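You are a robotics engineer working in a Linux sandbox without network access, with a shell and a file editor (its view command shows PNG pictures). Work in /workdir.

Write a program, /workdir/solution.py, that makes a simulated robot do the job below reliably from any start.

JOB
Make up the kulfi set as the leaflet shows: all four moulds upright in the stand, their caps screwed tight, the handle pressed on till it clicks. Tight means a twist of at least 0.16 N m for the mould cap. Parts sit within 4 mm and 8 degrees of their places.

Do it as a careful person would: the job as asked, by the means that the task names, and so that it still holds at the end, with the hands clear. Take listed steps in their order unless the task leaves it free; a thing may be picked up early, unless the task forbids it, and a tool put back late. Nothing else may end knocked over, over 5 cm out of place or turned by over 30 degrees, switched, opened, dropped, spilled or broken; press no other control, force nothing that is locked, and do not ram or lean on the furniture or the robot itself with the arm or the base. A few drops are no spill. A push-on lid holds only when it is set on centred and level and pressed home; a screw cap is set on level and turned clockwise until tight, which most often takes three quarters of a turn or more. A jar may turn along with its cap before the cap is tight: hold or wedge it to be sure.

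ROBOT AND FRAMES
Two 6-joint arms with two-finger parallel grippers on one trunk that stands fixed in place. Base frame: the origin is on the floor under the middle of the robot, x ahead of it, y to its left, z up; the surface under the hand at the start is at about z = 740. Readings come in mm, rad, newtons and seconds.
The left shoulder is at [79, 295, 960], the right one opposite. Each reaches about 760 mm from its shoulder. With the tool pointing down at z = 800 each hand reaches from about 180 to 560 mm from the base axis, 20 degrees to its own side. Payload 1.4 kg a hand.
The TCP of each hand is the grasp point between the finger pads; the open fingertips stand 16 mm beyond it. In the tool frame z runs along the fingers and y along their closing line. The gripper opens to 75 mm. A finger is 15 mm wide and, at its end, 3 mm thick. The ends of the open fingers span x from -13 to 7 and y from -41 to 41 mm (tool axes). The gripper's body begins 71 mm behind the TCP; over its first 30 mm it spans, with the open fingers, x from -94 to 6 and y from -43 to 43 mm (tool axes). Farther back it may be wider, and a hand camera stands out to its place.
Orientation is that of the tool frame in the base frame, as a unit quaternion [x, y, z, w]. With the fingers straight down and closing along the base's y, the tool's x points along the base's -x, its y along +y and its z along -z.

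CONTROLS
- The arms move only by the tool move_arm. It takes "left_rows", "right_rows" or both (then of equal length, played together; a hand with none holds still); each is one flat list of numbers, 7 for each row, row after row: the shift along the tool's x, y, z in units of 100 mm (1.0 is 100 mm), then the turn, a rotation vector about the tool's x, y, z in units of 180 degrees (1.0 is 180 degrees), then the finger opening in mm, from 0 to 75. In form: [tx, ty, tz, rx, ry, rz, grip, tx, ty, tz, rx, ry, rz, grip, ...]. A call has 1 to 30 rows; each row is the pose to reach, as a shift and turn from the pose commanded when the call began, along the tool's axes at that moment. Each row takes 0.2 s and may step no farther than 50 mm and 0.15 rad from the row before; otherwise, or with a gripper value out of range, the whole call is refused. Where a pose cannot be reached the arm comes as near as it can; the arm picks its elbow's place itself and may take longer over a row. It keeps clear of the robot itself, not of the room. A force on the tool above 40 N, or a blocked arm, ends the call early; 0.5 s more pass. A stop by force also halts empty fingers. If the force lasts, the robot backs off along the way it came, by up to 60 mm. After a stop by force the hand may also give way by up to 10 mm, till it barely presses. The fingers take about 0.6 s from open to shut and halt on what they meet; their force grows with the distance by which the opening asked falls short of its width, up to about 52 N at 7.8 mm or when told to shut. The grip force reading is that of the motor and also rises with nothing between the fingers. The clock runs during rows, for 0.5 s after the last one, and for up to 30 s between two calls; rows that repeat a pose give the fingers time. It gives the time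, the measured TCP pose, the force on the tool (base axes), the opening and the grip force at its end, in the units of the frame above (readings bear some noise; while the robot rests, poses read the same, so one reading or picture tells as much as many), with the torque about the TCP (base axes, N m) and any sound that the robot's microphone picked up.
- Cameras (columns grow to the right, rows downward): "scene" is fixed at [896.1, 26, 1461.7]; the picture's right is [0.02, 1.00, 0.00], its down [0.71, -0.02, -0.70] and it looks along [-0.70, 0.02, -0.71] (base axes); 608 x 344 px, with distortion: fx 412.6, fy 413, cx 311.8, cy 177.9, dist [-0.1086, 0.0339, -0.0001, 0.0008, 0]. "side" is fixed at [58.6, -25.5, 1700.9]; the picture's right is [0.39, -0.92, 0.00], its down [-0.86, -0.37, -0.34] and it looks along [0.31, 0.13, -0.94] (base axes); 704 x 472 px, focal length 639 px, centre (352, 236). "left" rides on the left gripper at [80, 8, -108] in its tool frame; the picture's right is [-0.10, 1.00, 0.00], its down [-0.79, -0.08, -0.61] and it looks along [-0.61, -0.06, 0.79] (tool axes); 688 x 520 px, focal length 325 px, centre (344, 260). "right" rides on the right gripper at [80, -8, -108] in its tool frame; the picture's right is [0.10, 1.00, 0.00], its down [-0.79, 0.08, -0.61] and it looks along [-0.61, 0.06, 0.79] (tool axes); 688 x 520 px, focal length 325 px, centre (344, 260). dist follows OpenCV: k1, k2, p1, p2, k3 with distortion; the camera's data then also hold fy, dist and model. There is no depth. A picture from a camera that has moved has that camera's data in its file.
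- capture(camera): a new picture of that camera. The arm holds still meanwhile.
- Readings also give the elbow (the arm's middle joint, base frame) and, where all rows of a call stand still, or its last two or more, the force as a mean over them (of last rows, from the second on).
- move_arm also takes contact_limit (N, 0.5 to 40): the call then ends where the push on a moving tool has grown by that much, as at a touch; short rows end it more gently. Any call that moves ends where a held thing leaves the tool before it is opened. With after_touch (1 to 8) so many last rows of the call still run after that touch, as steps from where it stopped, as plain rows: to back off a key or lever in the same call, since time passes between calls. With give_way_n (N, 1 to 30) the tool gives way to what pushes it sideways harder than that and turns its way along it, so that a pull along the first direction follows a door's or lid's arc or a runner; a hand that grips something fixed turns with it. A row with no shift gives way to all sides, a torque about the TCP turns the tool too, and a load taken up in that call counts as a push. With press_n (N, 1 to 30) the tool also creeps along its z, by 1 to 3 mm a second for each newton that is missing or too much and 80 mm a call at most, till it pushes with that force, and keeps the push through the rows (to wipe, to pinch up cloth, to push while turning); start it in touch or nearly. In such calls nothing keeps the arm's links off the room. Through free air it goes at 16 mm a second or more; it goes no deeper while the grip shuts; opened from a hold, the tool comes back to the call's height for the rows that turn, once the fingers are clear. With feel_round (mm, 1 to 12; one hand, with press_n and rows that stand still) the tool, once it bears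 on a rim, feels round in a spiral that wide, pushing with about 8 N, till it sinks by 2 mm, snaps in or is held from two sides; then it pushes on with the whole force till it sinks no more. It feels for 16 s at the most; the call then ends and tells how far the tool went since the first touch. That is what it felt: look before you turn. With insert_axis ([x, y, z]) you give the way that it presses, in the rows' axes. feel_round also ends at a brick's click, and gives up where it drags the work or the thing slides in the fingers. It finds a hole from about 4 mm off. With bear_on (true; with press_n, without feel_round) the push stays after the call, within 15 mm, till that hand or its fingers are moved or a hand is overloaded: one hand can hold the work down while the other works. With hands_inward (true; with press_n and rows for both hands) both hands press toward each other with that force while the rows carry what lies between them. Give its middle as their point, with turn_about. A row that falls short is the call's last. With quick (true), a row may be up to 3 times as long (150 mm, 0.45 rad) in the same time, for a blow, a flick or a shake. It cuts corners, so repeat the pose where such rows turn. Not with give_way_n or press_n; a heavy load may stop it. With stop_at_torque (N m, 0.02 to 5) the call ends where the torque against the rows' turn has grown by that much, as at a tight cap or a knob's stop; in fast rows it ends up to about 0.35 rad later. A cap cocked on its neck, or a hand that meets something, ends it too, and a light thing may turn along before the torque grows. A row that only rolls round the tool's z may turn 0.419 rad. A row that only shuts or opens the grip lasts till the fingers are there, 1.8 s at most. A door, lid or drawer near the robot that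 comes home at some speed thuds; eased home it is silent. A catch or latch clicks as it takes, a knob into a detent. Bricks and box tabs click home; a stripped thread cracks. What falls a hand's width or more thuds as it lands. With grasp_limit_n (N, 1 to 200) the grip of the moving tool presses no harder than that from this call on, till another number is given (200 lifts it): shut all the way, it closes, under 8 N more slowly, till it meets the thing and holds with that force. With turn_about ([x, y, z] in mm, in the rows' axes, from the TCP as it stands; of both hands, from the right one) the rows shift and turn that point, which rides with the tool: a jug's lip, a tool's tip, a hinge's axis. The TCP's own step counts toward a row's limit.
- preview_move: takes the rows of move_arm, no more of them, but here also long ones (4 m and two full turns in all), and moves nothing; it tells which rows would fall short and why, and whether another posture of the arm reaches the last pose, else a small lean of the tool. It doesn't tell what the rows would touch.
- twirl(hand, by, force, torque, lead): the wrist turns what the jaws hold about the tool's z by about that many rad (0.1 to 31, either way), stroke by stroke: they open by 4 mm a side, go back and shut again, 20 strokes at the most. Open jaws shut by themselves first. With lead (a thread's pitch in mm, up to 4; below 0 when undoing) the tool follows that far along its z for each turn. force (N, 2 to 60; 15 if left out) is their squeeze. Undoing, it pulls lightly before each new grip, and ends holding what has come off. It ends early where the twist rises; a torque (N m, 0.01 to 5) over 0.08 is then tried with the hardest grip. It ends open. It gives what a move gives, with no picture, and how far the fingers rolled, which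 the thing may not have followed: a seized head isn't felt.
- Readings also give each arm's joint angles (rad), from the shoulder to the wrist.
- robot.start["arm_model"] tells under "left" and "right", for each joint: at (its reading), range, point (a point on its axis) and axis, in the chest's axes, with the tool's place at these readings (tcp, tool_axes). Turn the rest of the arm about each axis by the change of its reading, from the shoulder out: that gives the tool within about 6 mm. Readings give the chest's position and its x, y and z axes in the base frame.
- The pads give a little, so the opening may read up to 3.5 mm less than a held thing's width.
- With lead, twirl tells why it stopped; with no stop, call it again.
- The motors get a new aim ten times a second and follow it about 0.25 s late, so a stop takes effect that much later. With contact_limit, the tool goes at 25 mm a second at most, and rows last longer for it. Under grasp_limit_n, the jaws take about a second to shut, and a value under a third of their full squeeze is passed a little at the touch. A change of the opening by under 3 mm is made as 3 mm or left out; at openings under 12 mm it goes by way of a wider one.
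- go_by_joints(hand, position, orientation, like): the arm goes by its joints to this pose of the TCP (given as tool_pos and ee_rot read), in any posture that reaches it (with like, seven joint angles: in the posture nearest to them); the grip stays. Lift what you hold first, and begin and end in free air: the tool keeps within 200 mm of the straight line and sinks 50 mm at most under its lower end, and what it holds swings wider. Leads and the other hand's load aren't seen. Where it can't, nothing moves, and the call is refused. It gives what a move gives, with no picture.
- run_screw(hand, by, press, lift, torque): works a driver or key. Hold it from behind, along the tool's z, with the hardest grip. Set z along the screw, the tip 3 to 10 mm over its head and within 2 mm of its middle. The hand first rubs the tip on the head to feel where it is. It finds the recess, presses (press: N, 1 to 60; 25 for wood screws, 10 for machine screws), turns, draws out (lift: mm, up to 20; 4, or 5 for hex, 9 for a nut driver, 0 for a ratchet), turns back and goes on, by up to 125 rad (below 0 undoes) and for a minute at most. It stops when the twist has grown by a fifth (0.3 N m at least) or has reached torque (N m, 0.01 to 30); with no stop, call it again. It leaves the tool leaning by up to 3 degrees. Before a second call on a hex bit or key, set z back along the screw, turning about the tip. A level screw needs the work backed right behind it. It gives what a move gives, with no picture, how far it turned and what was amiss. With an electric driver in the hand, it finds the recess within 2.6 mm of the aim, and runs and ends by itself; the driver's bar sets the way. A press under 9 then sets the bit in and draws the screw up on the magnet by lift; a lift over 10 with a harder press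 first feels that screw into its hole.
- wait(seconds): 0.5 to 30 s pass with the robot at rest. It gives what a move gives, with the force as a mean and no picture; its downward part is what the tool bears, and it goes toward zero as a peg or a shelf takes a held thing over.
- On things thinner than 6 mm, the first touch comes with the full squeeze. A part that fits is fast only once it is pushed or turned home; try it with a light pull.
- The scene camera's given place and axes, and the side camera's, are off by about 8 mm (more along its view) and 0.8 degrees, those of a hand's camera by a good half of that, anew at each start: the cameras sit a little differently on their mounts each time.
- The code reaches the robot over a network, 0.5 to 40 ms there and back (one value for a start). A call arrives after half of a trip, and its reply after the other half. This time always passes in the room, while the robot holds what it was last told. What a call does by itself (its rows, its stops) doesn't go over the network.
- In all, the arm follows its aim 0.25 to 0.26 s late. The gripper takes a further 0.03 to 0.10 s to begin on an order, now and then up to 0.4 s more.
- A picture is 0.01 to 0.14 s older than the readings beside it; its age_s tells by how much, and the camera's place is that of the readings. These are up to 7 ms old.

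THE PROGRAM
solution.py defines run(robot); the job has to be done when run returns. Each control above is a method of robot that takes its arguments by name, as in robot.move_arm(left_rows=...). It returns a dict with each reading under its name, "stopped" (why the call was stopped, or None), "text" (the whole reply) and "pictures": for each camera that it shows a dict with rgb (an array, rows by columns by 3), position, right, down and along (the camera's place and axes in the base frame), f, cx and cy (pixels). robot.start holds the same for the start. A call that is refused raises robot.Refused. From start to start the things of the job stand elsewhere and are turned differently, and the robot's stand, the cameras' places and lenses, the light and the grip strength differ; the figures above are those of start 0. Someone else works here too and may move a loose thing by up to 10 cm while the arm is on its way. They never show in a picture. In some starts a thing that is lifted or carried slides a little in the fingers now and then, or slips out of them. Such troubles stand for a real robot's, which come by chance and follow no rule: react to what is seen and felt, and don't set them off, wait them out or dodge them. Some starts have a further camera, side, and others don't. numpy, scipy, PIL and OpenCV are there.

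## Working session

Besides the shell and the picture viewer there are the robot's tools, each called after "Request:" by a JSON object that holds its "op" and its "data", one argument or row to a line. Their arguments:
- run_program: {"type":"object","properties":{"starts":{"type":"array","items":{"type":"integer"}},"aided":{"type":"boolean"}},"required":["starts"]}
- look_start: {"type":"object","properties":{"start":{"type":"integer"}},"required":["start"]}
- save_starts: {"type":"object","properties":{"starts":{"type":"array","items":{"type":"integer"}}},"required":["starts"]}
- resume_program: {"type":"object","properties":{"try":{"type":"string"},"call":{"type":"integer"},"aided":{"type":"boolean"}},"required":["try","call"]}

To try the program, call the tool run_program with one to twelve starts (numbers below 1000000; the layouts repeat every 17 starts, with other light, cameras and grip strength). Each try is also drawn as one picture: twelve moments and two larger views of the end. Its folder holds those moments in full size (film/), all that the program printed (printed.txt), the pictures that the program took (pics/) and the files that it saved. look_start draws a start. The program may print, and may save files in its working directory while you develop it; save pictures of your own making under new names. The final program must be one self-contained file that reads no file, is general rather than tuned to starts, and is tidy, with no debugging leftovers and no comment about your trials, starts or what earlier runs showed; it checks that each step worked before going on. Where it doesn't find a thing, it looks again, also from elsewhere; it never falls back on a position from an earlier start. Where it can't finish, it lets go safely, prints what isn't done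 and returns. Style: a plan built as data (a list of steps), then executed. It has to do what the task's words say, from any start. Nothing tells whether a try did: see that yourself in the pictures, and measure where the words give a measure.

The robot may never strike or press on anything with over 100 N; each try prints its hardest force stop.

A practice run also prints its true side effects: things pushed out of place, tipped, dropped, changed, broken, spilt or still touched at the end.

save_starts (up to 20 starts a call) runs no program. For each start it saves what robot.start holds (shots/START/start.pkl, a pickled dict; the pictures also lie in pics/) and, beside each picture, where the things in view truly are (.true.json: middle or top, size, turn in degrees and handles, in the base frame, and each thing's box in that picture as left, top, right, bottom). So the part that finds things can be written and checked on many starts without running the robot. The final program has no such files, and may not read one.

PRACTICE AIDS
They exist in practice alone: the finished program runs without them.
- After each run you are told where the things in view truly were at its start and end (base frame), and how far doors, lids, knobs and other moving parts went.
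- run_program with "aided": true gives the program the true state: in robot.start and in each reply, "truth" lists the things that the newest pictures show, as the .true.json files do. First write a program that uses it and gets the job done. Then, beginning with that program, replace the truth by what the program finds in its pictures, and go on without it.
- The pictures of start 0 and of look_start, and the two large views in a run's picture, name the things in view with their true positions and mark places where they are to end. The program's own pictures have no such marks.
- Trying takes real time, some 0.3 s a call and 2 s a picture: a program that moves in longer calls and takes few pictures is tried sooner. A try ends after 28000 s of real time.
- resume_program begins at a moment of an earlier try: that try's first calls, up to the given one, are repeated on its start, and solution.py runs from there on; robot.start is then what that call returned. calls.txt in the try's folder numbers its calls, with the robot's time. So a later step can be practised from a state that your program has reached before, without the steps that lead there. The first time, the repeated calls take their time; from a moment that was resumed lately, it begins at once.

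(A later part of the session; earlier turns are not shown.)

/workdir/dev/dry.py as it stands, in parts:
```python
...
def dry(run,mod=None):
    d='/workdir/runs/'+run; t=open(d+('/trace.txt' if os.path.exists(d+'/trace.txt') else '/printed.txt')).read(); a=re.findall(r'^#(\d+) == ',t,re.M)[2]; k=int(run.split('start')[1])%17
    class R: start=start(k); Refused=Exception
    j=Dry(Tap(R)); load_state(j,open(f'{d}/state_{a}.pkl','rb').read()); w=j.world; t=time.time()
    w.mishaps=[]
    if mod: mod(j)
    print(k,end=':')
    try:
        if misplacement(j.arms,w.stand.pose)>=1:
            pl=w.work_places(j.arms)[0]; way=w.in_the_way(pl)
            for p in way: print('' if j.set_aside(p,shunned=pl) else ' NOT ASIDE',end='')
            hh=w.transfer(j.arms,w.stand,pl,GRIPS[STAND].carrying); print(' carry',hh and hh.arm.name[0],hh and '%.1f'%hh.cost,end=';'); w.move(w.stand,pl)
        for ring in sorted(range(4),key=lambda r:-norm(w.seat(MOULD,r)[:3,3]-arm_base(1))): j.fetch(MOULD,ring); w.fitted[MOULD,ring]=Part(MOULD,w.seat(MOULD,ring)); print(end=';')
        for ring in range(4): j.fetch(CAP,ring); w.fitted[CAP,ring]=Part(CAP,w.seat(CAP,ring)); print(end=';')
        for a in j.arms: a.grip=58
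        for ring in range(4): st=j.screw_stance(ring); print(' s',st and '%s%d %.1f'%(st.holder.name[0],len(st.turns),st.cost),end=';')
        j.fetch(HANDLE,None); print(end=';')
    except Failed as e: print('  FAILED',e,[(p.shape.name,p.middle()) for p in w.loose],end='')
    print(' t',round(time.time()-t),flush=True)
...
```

View /workdir/runs/046_start110/film.png

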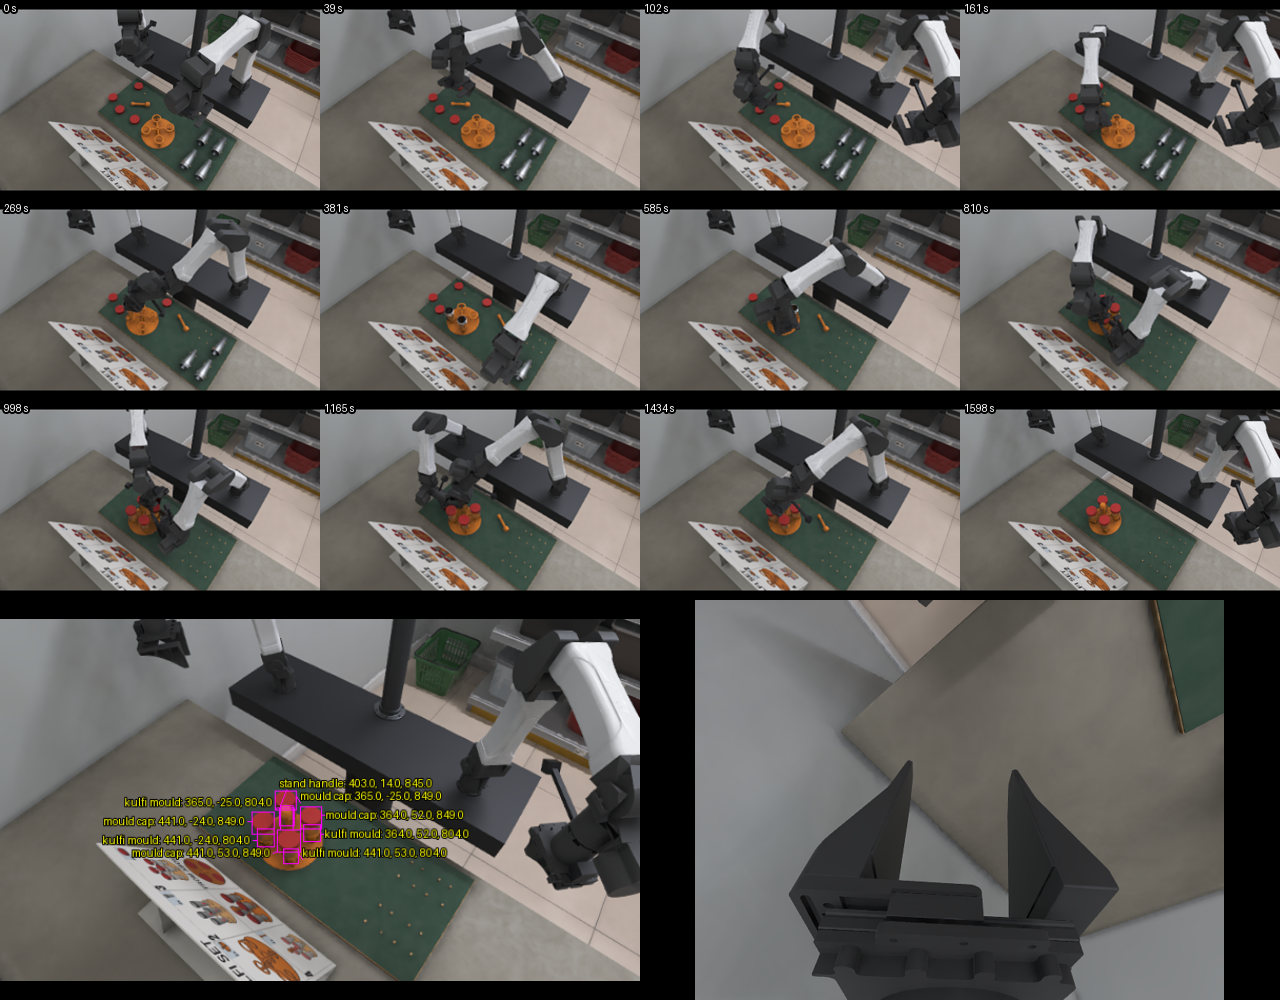

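Request:
{"op": "run_program", "data": {
  "starts": [112,113,114,115,116,217,328,439,550,661,772,883]
}}

```text
start 112: the program ran to its end; ended at 1561 s after 756 calls; force stops 0; side effects: none; picture: runs/047_start112/film.png
truly, at the start (base frame, mm): kulfi mould middle [248.0, 245.0, 768.0], turned -90.0 degrees; kulfi mould middle [248.0, 320.0, 768.0], turned -90.0 degrees; kulfi mould middle [383.0, 245.0, 768.0], turned -90.0 degrees; kulfi mould middle [383.0, 320.0, 768.0], turned -90.0 degrees; mould cap middle [339.0, -154.0, 760.0], turned 120.0 degrees; mould cap middle [223.0, 73.0, 760.0], turned 141.0 degrees; mould cap middle [225.0, -203.0, 760.0], turned 156.0 degrees; mould cap middle [340.0, -69.0, 760.0], turned -167.0 degrees; stand handle middle [210.0, -12.0, 763.0], turned -60.0 degrees; green kit board middle [315.0, 55.0, 750.0], turned -90.0 degrees; kulfi stand middle [365.0, 55.0, 779.0], turned -90.0 degrees; kulfi set leaflet middle [609.0, 139.0, 873.0], turned -94.0 degrees
truly, at the end (base frame, mm): kulfi mould middle [421.0, 44.0, 804.0], turned -126.0 degrees; kulfi mould middle [420.0, -32.0, 804.0], turned -113.0 degrees; kulfi mould middle [346.0, 45.0, 804.0], turned 170.0 degrees; kulfi mould middle [345.0, -32.0, 804.0], turned -155.0 degrees; mould cap middle [346.0, 45.0, 849.0], turned -147.0 degrees; mould cap middle [420.0, -32.0, 849.0], turned 77.0 degrees; mould cap middle [345.0, -32.0, 849.0], turned 6.0 degrees; mould cap middle [421.0, 44.0, 849.0], turned -90.0 degrees; stand handle middle [383.0, 6.0, 845.0], turned -130.0 degrees; blue t-shirt middle [565.0, 649.0, 768.0], its own corners (two of the hem, then the upper outer ends) [[502.0, 667.0, 742.0], [531.0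, 580.0, 742.0], [561.0, 553.0, 741.0], [521.0, 731.0, 741.0]], the middle of its top edge [665.0, 628.0, 742.0], 20% lying open
The kulfi set is made up.

start 113: the program ran to its end; ended at 1550 s after 770 calls; force stops 0; side effects: none; picture: runs/047_start113/film.png
truly, at the start (base frame, mm): kulfi mould middle [348.0, 145.0, 768.0], turned -90.0 degrees; kulfi mould middle [348.0, 220.0, 768.0], turned -90.0 degrees; kulfi mould middle [483.0, 145.0, 768.0], turned -90.0 degrees; kulfi mould middle [483.0, 220.0, 768.0], turned -90.0 degrees; mould cap middle [382.0, -184.0, 760.0], turned -2.0 degrees; mould cap middle [494.0, -291.0, 760.0], turned -65.0 degrees; mould cap middle [317.0, -82.0, 760.0], turned -27.0 degrees; mould cap middle [340.0, -329.0, 760.0], turned -96.0 degrees; stand handle middle [421.0, -373.0, 757.0], turned 135.0 degrees; green kit board middle [415.0, -45.0, 750.0], turned -90.0 degrees; kulfi stand middle [465.0, -45.0, 779.0], turned -90.0 degrees; kulfi set leaflet middle [706.0, -82.0, 873.0], turned -90.0 degrees; blue t-shirt middle [665.0, 549.0, 768.0], its own corners (two of the hem, then the upper outer ends) [[602.0, 567.0, 742.0], [630.0, 480.0, 742.0], [661.0, 453.0, 741.0], [621.0, 632.0, 741.0]], the middle of its top edge [764.0, 528.0, 742.0], 20% lying open
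truly, at the end (base frame, mm): kulfi mould middle [429.0, 43.0, 804.0], turned -134.0 degrees; kulfi mould middle [427.0, -32.0, 804.0], turned -155.0 degrees; kulfi mould middle [352.0, 46.0, 804.0], turned 174.0 degrees; kulfi mould middle [351.0, -31.0, 804.0], turned -157.0 degrees; mould cap middle [351.0, -31.0, 849.0], turned 129.0 degrees; mould cap middle [352.0, 46.0, 849.0], turned 62.0 degrees; mould cap middle [429.0, 43.0, 849.0], turned -55.0 degrees; mould cap middle [427.0, -32.0, 849.0], turned 39.0 degrees; stand handle middle [390.0, 7.0, 845.0], turned -9.0 degrees
Could not stand mould 3 upright: the left arm stopped: stopped in row 4 (left hand): the held thing left the tool; the commanded pose is now the measured one.
The kulfi set is made up.

start 114: the program ran to its end; ended at 2087 s after 1009 calls; force stops 0; side effects: none; picture: runs/047_start114/film.png
truly, at the start (base frame, mm): kulfi mould middle [398.0, 195.0, 768.0], turned -90.0 degrees; kulfi mould middle [398.0, 270.0, 768.0], turned -90.0 degrees; kulfi mould middle [533.0, 195.0, 768.0], turned -90.0 degrees; kulfi mould middle [533.0, 270.0, 768.0], turned -90.0 degrees; mould cap middle [384.0, -128.0, 760.0], turned -42.0 degrees; mould cap middle [369.0, -305.0, 760.0], turned 53.0 degrees; mould cap middle [368.0, -43.0, 760.0], turned 28.0 degrees; mould cap middle [529.0, -231.0, 760.0], turned -69.0 degrees; stand handle middle [428.0, -233.0, 763.0], turned -80.0 degrees
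truly, at the end (base frame, mm): kulfi mould middle [422.0, -31.0, 804.0], turned -100.0 degrees; kulfi mould middle [344.0, 44.0, 804.0], turned -157.0 degrees; kulfi mould middle [346.0, -32.0, 804.0], turned -126.0 degrees; kulfi mould middle [421.0, 45.0, 804.0], turned -141.0 degrees; mould cap middle [344.0, 44.0, 849.0], turned 83.0 degrees; mould cap middle [422.0, -31.0, 849.0], turned 11.0 degrees; mould cap middle [346.0, -32.0, 849.0], turned -173.0 degrees; mould cap middle [421.0, 45.0, 849.0], turned 159.0 degrees; stand handle middle [383.0, 7.0, 845.0], turned -111.0 degrees
Could not stand mould 1 upright: the left arm stopped: stopped in row 6 (left hand): the held thing left the tool; the commanded pose is now the measured one.
Could not stand mould 2 upright: the left arm stopped: stopped in row 4 (left hand): the held thing left the tool; the commanded pose is now the measured one.
Could not stand mould 2 upright: the left arm stopped: stopped in row 4 (left hand): the held thing left the tool; the commanded pose is now the measured one.
Could not stand mould 3 upright: the right arm has no room to watch.
Could not stand mould 4 upright: the mould does not enter its ring.
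Could not stand mould 4 upright: the mould does not enter its ring.
The kulfi set is made up.

start 115: the program ran to its end; ended at 1421 s after 711 calls; force stops 0; side effects: none; picture: runs/047_start115/film.png
truly, at the start (base frame, mm): kulfi mould middle [298.0, 195.0, 768.0], turned -90.0 degrees; kulfi mould middle [298.0, 270.0, 768.0], turned -90.0 degrees; kulfi mould middle [433.0, 195.0, 768.0], turned -90.0 degrees; kulfi mould middle [433.0, 270.0, 768.0], turned -90.0 degrees; mould cap middle [345.0, -321.0, 759.0], turned 83.0 degrees; mould cap middle [271.0, -46.0, 760.0], turned -27.0 degrees; mould cap middle [378.0, -134.0, 760.0], turned -123.0 degrees; mould cap middle [418.0, -248.0, 760.0], turned 5.0 degrees; stand handle middle [263.0, -215.0, 763.0], turned -143.0 degrees; green kit board middle [365.0, 5.0, 750.0], turned -90.0 degrees; kulfi stand middle [415.0, 5.0, 779.0], turned -90.0 degrees; kulfi set leaflet middle [643.0, 67.0, 873.0], turned -85.0 degrees
truly, at the end (base frame, mm): kulfi mould middle [448.0, 49.0, 804.0], turned -126.0 degrees; kulfi mould middle [448.0, -27.0, 804.0], turned -158.0 degrees; kulfi mould middle [372.0, 49.0, 804.0], turned -151.0 degrees; kulfi mould middle [371.0, -27.0, 804.0], turned -127.0 degrees; mould cap middle [448.0, -27.0, 849.0], turned -102.0 degrees; mould cap middle [448.0, 49.0, 849.0], turned 85.0 degrees; mould cap middle [371.0, -27.0, 849.0], turned 16.0 degrees; mould cap middle [372.0, 49.0, 849.0], turned 107.0 degrees; stand handle middle [410.0, 11.0, 845.0], turned -124.0 degrees
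The kulfi set is made up.

start 116: the program ran to its end; ended at 1706 s after 834 calls; force stops 0; side effects: none; picture: runs/047_start116/film.png
truly, at the start (base frame, mm): kulfi mould middle [398.0, 195.0, 768.0], turned -90.0 degrees; kulfi mould middle [398.0, 270.0, 768.0], turned -90.0 degrees; kulfi mould middle [533.0, 195.0, 768.0], turned -90.0 degrees; kulfi mould middle [533.0, 270.0, 768.0], turned -90.0 degrees; mould cap middle [465.0, -277.0, 760.0], turned 66.0 degrees; mould cap middle [381.0, -70.0, 760.0], turned 39.0 degrees; mould cap middle [574.0, -140.0, 760.0], turned 143.0 degrees; mould cap middle [540.0, -287.0, 760.0], turned -90.0 degrees; stand handle middle [615.0, -293.0, 758.0], turned 1.0 degrees; green kit board middle [465.0, 5.0, 750.0], turned -90.0 degrees; kulfi stand middle [515.0, 5.0, 779.0], turned -90.0 degrees
truly, at the end (base frame, mm): kulfi mould middle [426.0, 51.0, 804.0], turned -158.0 degrees; kulfi mould middle [426.0, -25.0, 804.0], turned -101.0 degrees; kulfi mould middle [349.0, 51.0, 804.0], turned -160.0 degrees; kulfi mould middle [349.0, -25.0, 804.0], turned -177.0 degrees; mould cap middle [426.0, 51.0, 849.0], turned 111.0 degrees; mould cap middle [349.0, 51.0, 849.0], turned 127.0 degrees; mould cap middle [426.0, -25.0, 849.0], turned -111.0 degrees; mould cap middle [349.0, -25.0, 849.0], turned -116.0 degrees; stand handle middle [387.0, 13.0, 845.0], turned -146.0 degrees
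The kulfi set is made up.

start 217: the program ran to its end; ended at 1522 s after 748 calls; force stops 0; side effects: none; picture: runs/047_start217/film.png
truly, at the start (base frame, mm): kulfi mould middle [298.0, 195.0, 768.0], turned -90.0 degrees; kulfi mould middle [298.0, 270.0, 768.0], turned -90.0 degrees; kulfi mould middle [433.0, 195.0, 768.0], turned -90.0 degrees; kulfi mould middle [433.0, 270.0, 768.0], turned -90.0 degrees; mould cap middle [345.0, -321.0, 759.0], turned 83.0 degrees; mould cap middle [271.0, -46.0, 760.0], turned -27.0 degrees; mould cap middle [378.0, -134.0, 760.0], turned -124.0 degrees; mould cap middle [418.0, -248.0, 760.0], turned 5.0 degrees; stand handle middle [263.0, -215.0, 763.0], turned -143.0 degrees; green kit board middle [365.0, 5.0, 750.0], turned -90.0 degrees; kulfi stand middle [415.0, 5.0, 779.0], turned -90.0 degrees; kulfi set leaflet middle [643.0, 67.0, 873.0], turned -85.0 degrees
truly, at the end (base frame, mm): kulfi mould middle [450.0, 47.0, 804.0], turned -125.0 degrees; kulfi mould middle [450.0, -30.0, 804.0], turned -131.0 degrees; kulfi mould middle [373.0, 46.0, 804.0], turned -150.0 degrees; kulfi mould middle [374.0, -30.0, 804.0], turned -130.0 degrees; mould cap middle [374.0, -30.0, 849.0], turned 109.0 degrees; mould cap middle [450.0, 47.0, 849.0], turned -71.0 degrees; mould cap middle [373.0, 46.0, 849.0], turned -150.0 degrees; mould cap middle [450.0, -30.0, 849.0], turned 32.0 degrees; stand handle middle [412.0, 8.0, 845.0], turned -123.0 degrees
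Could not set cap 2 on: the cap is not where it was.
The kulfi set is made up.

start 328: the program ran to its end; ended at 1534 s after 750 calls; force stops 0; side effects: none; picture: runs/047_start328/film.png
truly, at the start (base frame, mm): kulfi mould middle [398.0, 245.0, 768.0], turned -90.0 degrees; kulfi mould middle [398.0, 320.0, 768.0], turned -90.0 degrees; kulfi mould middle [533.0, 245.0, 768.0], turned -90.0 degrees; kulfi mould middle [533.0, 320.0, 768.0], turned -90.0 degrees; mould cap middle [359.0, 131.0, 760.0], turned 18.0 degrees; mould cap middle [499.0, -271.0, 759.0], turned 131.0 degrees; mould cap middle [581.0, -182.0, 760.0], turned 45.0 degrees; mould cap middle [584.0, -272.0, 758.0], turned -8.0 degrees; stand handle middle [417.0, -200.0, 763.0], turned -23.0 degrees; green kit board middle [465.0, 55.0, 750.0], turned -90.0 degrees; kulfi stand middle [515.0, 55.0, 779.0], turned -90.0 degrees
truly, at the end (base frame, mm): kulfi mould middle [433.0, 47.0, 804.0], turned -82.0 degrees; kulfi mould middle [434.0, -29.0, 804.0], turned -94.0 degrees; kulfi mould middle [356.0, 45.0, 804.0], turned -159.0 degrees; kulfi mould middle [358.0, -32.0, 804.0], turned -151.0 degrees; mould cap middle [433.0, 47.0, 849.0], turned 71.0 degrees; mould cap middle [356.0, 45.0, 849.0], turned 172.0 degrees; mould cap middle [434.0, -29.0, 849.0], turned 49.0 degrees; mould cap middle [358.0, -32.0, 849.0], turned 148.0 degrees; stand handle middle [395.0, 7.0, 845.0], turned -140.0 degrees
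The kulfi set is made up.

start 439: the program ran to its end; ended at 1711 s after 835 calls; force stops 0; side effects: none; picture: runs/047_start439/film.png
truly, at the start (base frame, mm): kulfi mould middle [398.0, 195.0, 768.0], turned -90.0 degrees; kulfi mould middle [398.0, 270.0, 768.0], turned -90.0 degrees; kulfi mould middle [533.0, 195.0, 768.0], turned -90.0 degrees; kulfi mould middle [533.0, 270.0, 768.0], turned -90.0 degrees; mould cap middle [465.0, -277.0, 760.0], turned 66.0 degrees; mould cap middle [381.0, -70.0, 760.0], turned 39.0 degrees; mould cap middle [574.0, -140.0, 760.0], turned 143.0 degrees; mould cap middle [540.0, -287.0, 760.0], turned -90.0 degrees; stand handle middle [615.0, -293.0, 758.0], turned 1.0 degrees
truly, at the end (base frame, mm): kulfi mould middle [427.0, 50.0, 804.0], turned -157.0 degrees; kulfi mould middle [427.0, -27.0, 804.0], turned -110.0 degrees; kulfi mould middle [350.0, -27.0, 804.0], turned -178.0 degrees; kulfi mould middle [351.0, 50.0, 804.0], turned 178.0 degrees; mould cap middle [427.0, 50.0, 849.0], turned 130.0 degrees; mould cap middle [351.0, 50.0, 849.0], turned 125.0 degrees; mould cap middle [427.0, -27.0, 849.0], turned 133.0 degrees; mould cap middle [350.0, -27.0, 849.0], turned -108.0 degrees; stand handle middle [389.0, 11.0, 845.0], turned -138.0 degrees
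Could not set the handle on: the fingers came down on something.
Could not set the handle on: the fingers came down on something.
The kulfi set is made up.

start 550: the program ran to its end; ended at 1583 s after 783 calls; force stops 0; side effects: none; picture: runs/047_start550/film.png
truly, at the start (base frame, mm): kulfi mould middle [348.0, 245.0, 768.0], turned -90.0 degrees; kulfi mould middle [348.0, 320.0, 768.0], turned -90.0 degrees; kulfi mould middle [483.0, 245.0, 768.0], turned -90.0 degrees; kulfi mould middle [483.0, 320.0, 768.0], turned -90.0 degrees; mould cap middle [316.0, -50.0, 760.0], turned -131.0 degrees; mould cap middle [323.0, 82.0, 760.0], turned -172.0 degrees; mould cap middle [333.0, 162.0, 760.0], turned -131.0 degrees; mould cap middle [527.0, -136.0, 760.0], turned -48.0 degrees; stand handle middle [430.0, 163.0, 765.0], turned 89.0 degrees; green kit board middle [415.0, 55.0, 750.0], turned -90.0 degrees; kulfi stand middle [465.0, 55.0, 779.0], turned -90.0 degrees; kulfi set leaflet middle [698.0, 130.0, 873.0], turned -91.0 degrees
truly, at the end (base frame, mm): kulfi mould middle [421.0, 56.0, 804.0], turned -97.0 degrees; kulfi mould middle [421.0, -21.0, 804.0], turned -153.0 degrees; kulfi mould middle [346.0, -22.0, 804.0], turned -150.0 degrees; kulfi mould middle [345.0, 55.0, 804.0], turned -164.0 degrees; mould cap middle [346.0, -22.0, 849.0], turned 116.0 degrees; mould cap middle [345.0, 55.0, 849.0], turned -143.0 degrees; mould cap middle [421.0, 56.0, 849.0], turned 156.0 degrees; mould cap middle [421.0, -21.0, 849.0], turned -20.0 degrees; stand handle middle [383.0, 17.0, 845.0], turned 142.0 degrees
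Could not stand mould 2 upright: the left arm stopped: stopped in row 4 (left hand): the held thing left the tool; the commanded pose is now the measured one.
The kulfi set is made up.

start 661: the program ran to its end; ended at 1632 s after 790 calls; force stops 0; side effects: none; picture: runs/047_start661/film.png
truly, at the start (base frame, mm): kulfi mould middle [348.0, 245.0, 768.0], turned -90.0 degrees; kulfi mould middle [348.0, 320.0, 768.0], turned -90.0 degrees; kulfi mould middle [483.0, 245.0, 768.0], turned -90.0 degrees; kulfi mould middle [483.0, 320.0, 768.0], turned -90.0 degrees; mould cap middle [359.0, -100.0, 760.0], turned 70.0 degrees; mould cap middle [465.0, -133.0, 760.0], turned 164.0 degrees; mould cap middle [344.0, -241.0, 760.0], turned -127.0 degrees; mould cap middle [461.0, -274.0, 757.0], turned 18.0 degrees; stand handle middle [323.0, -17.0, 763.0], turned 98.0 degrees; green kit board middle [415.0, 55.0, 750.0], turned -90.0 degrees; kulfi stand middle [465.0, 55.0, 779.0], turned -90.0 degrees; kulfi set leaflet middle [707.0, 13.0, 873.0], turned -96.0 degrees
truly, at the end (base frame, mm): kulfi mould middle [436.0, 49.0, 804.0], turned -128.0 degrees; kulfi mould middle [437.0, -26.0, 804.0], turned -153.0 degrees; kulfi mould middle [361.0, -27.0, 804.0], turned -152.0 degrees; kulfi mould middle [360.0, 49.0, 804.0], turned 159.0 degrees; mould cap middle [436.0, 49.0, 849.0], turned 112.0 degrees; mould cap middle [360.0, 49.0, 849.0], turned -89.0 degrees; mould cap middle [361.0, -27.0, 849.0], turned 51.0 degrees; mould cap middle [437.0, -26.0, 849.0], turned 51.0 degrees; stand handle middle [398.0, 11.0, 845.0], turned 169.0 degrees
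Could not stand mould 4 upright: the left arm stopped: stopped in row 7 (left hand): the held thing left the tool; the commanded pose is now the measured one.
The kulfi set is made up.

start 772: the program ran to its end; ended at 1604 s after 790 calls; force stops 0; side effects: none; picture: runs/047_start772/film.png
truly, at the start (base frame, mm): kulfi mould middle [348.0, 195.0, 768.0], turned -90.0 degrees; kulfi mould middle [348.0, 270.0, 768.0], turned -90.0 degrees; kulfi mould middle [483.0, 195.0, 768.0], turned -90.0 degrees; kulfi mould middle [483.0, 270.0, 768.0], turned -90.0 degrees; mould cap middle [404.0, -281.0, 760.0], turned -155.0 degrees; mould cap middle [321.0, -294.0, 760.0], turned 134.0 degrees; mould cap middle [423.0, -169.0, 760.0], turned 65.0 degrees; mould cap middle [575.0, -265.0, 757.0], turned 47.0 degrees; stand handle middle [317.0, 14.0, 763.0], turned -99.0 degrees; green kit board middle [415.0, 5.0, 750.0], turned -90.0 degrees; kulfi stand middle [465.0, 5.0, 779.0], turned -90.0 degrees
truly, at the end (base frame, mm): kulfi mould middle [424.0, 48.0, 804.0], turned -131.0 degrees; kulfi mould middle [423.0, -29.0, 804.0], turned -153.0 degrees; kulfi mould middle [347.0, -27.0, 804.0], turned -153.0 degrees; kulfi mould middle [348.0, 49.0, 804.0], turned -166.0 degrees; mould cap middle [347.0, -27.0, 849.0], turned -6.0 degrees; mould cap middle [424.0, 48.0, 849.0], turned -66.0 degrees; mould cap middle [348.0, 49.0, 849.0], turned -177.0 degrees; mould cap middle [423.0, -29.0, 849.0], turned 135.0 degrees; stand handle middle [385.0, 10.0, 845.0], turned -125.0 degrees
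The kulfi set is made up.

start 883: the program ran to its end; ended at 1651 s after 809 calls; force stops 0; side effects: none; picture: runs/047_start883/film.png
truly, at the start (base frame, mm): kulfi mould middle [248.0, 145.0, 768.0], turned -90.0 degrees; kulfi mould middle [248.0, 220.0, 768.0], turned -90.0 degrees; kulfi mould middle [383.0, 145.0, 768.0], turned -90.0 degrees; kulfi mould middle [383.0, 220.0, 768.0], turned -90.0 degrees; mould cap middle [262.0, -322.0, 760.0], turned -94.0 degrees; mould cap middle [482.0, -354.0, 755.0], turned -81.0 degrees; mould cap middle [220.0, -176.0, 760.0], turned -82.0 degrees; mould cap middle [356.0, -355.0, 760.0], turned -134.0 degrees; stand handle middle [432.0, -209.0, 763.0], turned 6.0 degrees; green kit board middle [315.0, -45.0, 750.0], turned -90.0 degrees; kulfi stand middle [365.0, -45.0, 779.0], turned -90.0 degrees; kulfi set leaflet middle [614.0, -25.0, 873.0], turned -96.0 degrees
truly, at the end (base frame, mm): kulfi mould middle [417.0, 40.0, 804.0], turned -125.0 degrees; kulfi mould middle [416.0, -36.0, 804.0], turned -161.0 degrees; kulfi mould middle [341.0, -35.0, 804.0], turned -128.0 degrees; kulfi mould middle [341.0, 41.0, 804.0], turned -160.0 degrees; mould cap middle [417.0, 40.0, 849.0], turned -63.0 degrees; mould cap middle [341.0, -35.0, 849.0], turned 39.0 degrees; mould cap middle [416.0, -36.0, 849.0], turned -175.0 degrees; mould cap middle [341.0, 41.0, 849.0], turned 36.0 degrees; stand handle middle [379.0, 2.0, 845.0], turned -109.0 degrees; blue t-shirt middle [565.0, 549.0, 768.0], its own corners (two of the hem, then the upper outer ends) [[502.0, 567.0, 742.0], [531.0, 480.0, 742.0], [561.0, 453.0, 741.0], [521.0, 631.0, 741.0]], the middle of its top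 edge [665.0, 528.0, 742.0], 20% lying open
The kulfi set is made up.
```

```bash
cd /workdir && cmp solution.py runs/047_start114/solution.py && cmp solution.py runs/046_start100/solution.py && echo "solution.py = file of runs 046 and 047"; grep -H "Could not" runs/04[67]_start*/printed.txt | sed 's/runs\/04._//; s/\/printed.txt//' | cut -c1-130; grep -l "made up" runs/04[67]_start*/printed.txt | wc -l
```

```text
solution.py = file of runs 046 and 047
start104:Could not set cap 2 on: the cap is not where it was.
start106:Could not bring the stand within reach: the cap is not where it was.
start113:Could not stand mould 3 upright: the left arm stopped: stopped in row 4 (left hand): the held thing left the tool; the co
start114:Could not stand mould 1 upright: the left arm stopped: stopped in row 6 (left hand): the held thing left the tool; the co
start114:Could not stand mould 2 upright: the left arm stopped: stopped in row 4 (left hand): the held thing left the tool; the co
start114:Could not stand mould 2 upright: the left arm stopped: stopped in row 4 (left hand): the held thing left the tool; the co
start114:Could not stand mould 3 upright: the right arm has no room to watch.
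start114:Could not stand mould 4 upright: the mould does not enter its ring.
start114:Could not stand mould 4 upright: the mould does not enter its ring.
start217:Could not set cap 2 on: the cap is not where it was.
start439:Could not set the handle on: the fingers came down on something.
start439:Could not set the handle on: the fingers came down on something.
start550:Could not stand mould 2 upright: the left arm stopped: stopped in row 4 (left hand): the held thing left the tool; the co
start661:Could not stand mould 4 upright: the left arm stopped: stopped in row 7 (left hand): the held thing left the tool; the co
24
```

View /workdir/runs/047_start114/film.png

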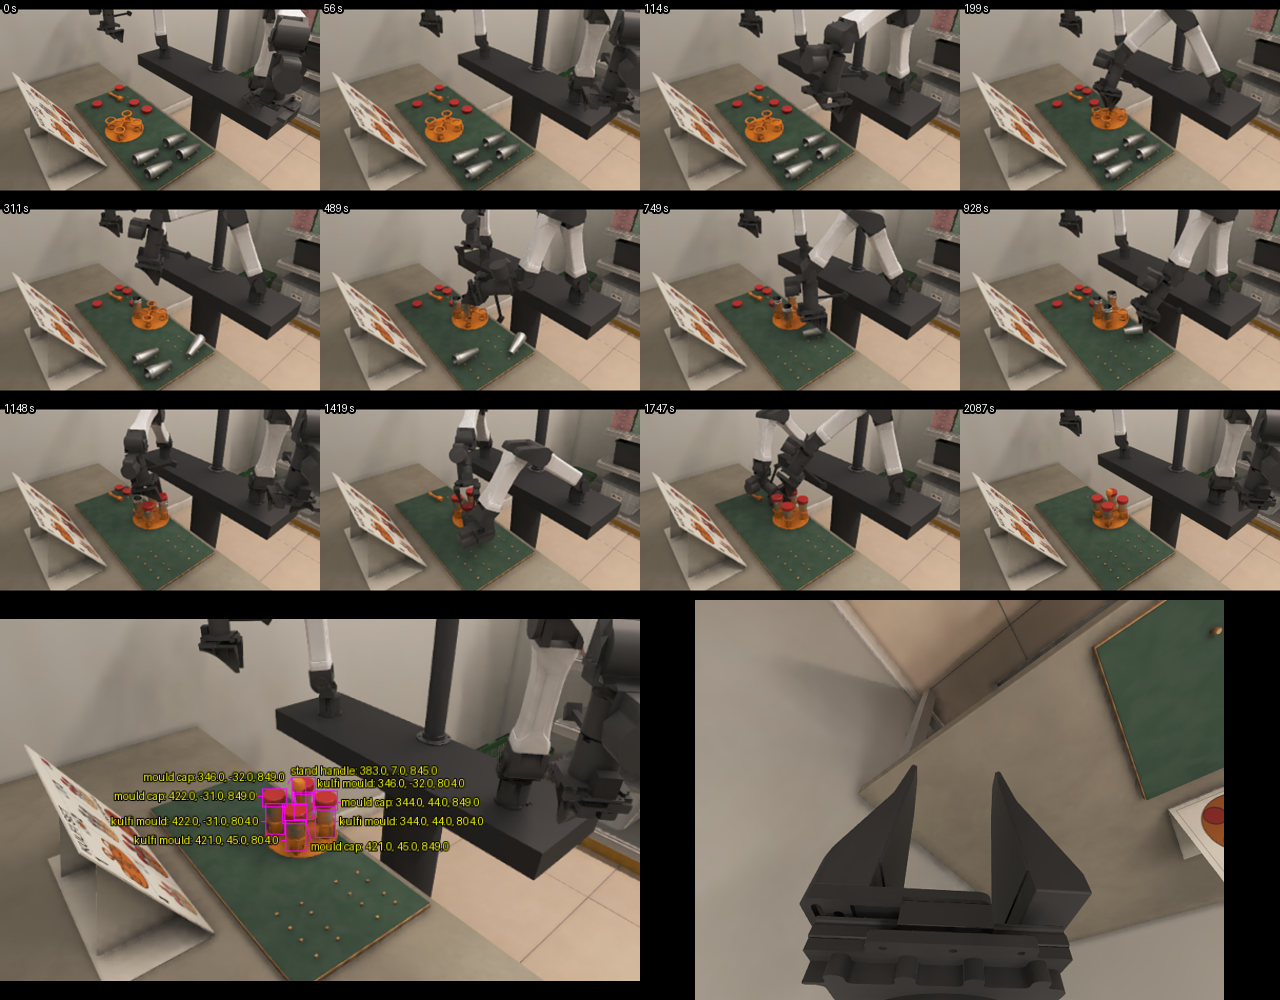

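View /workdir/runs/047_start439/film.png

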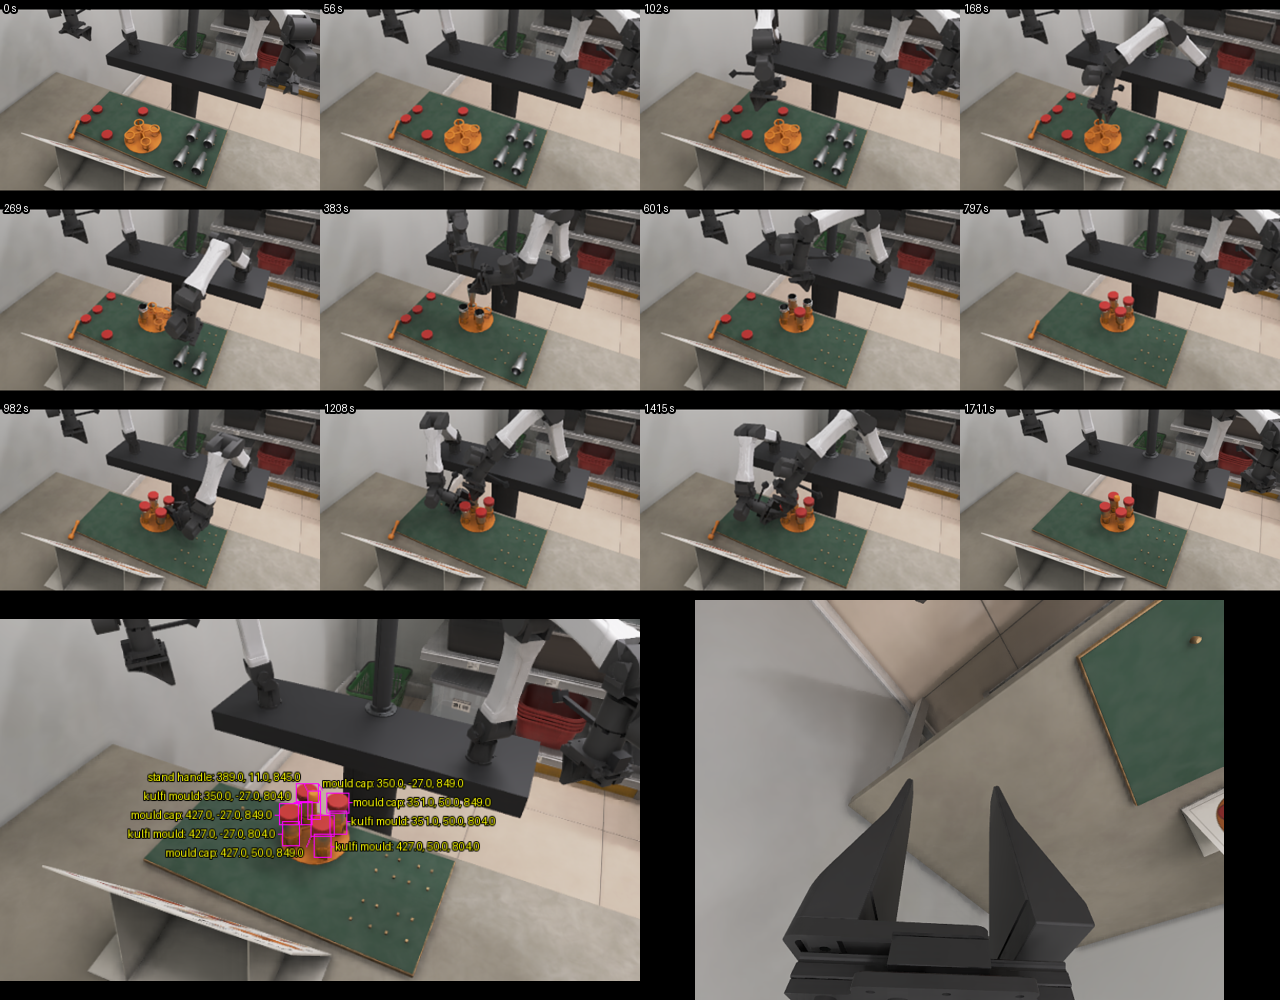

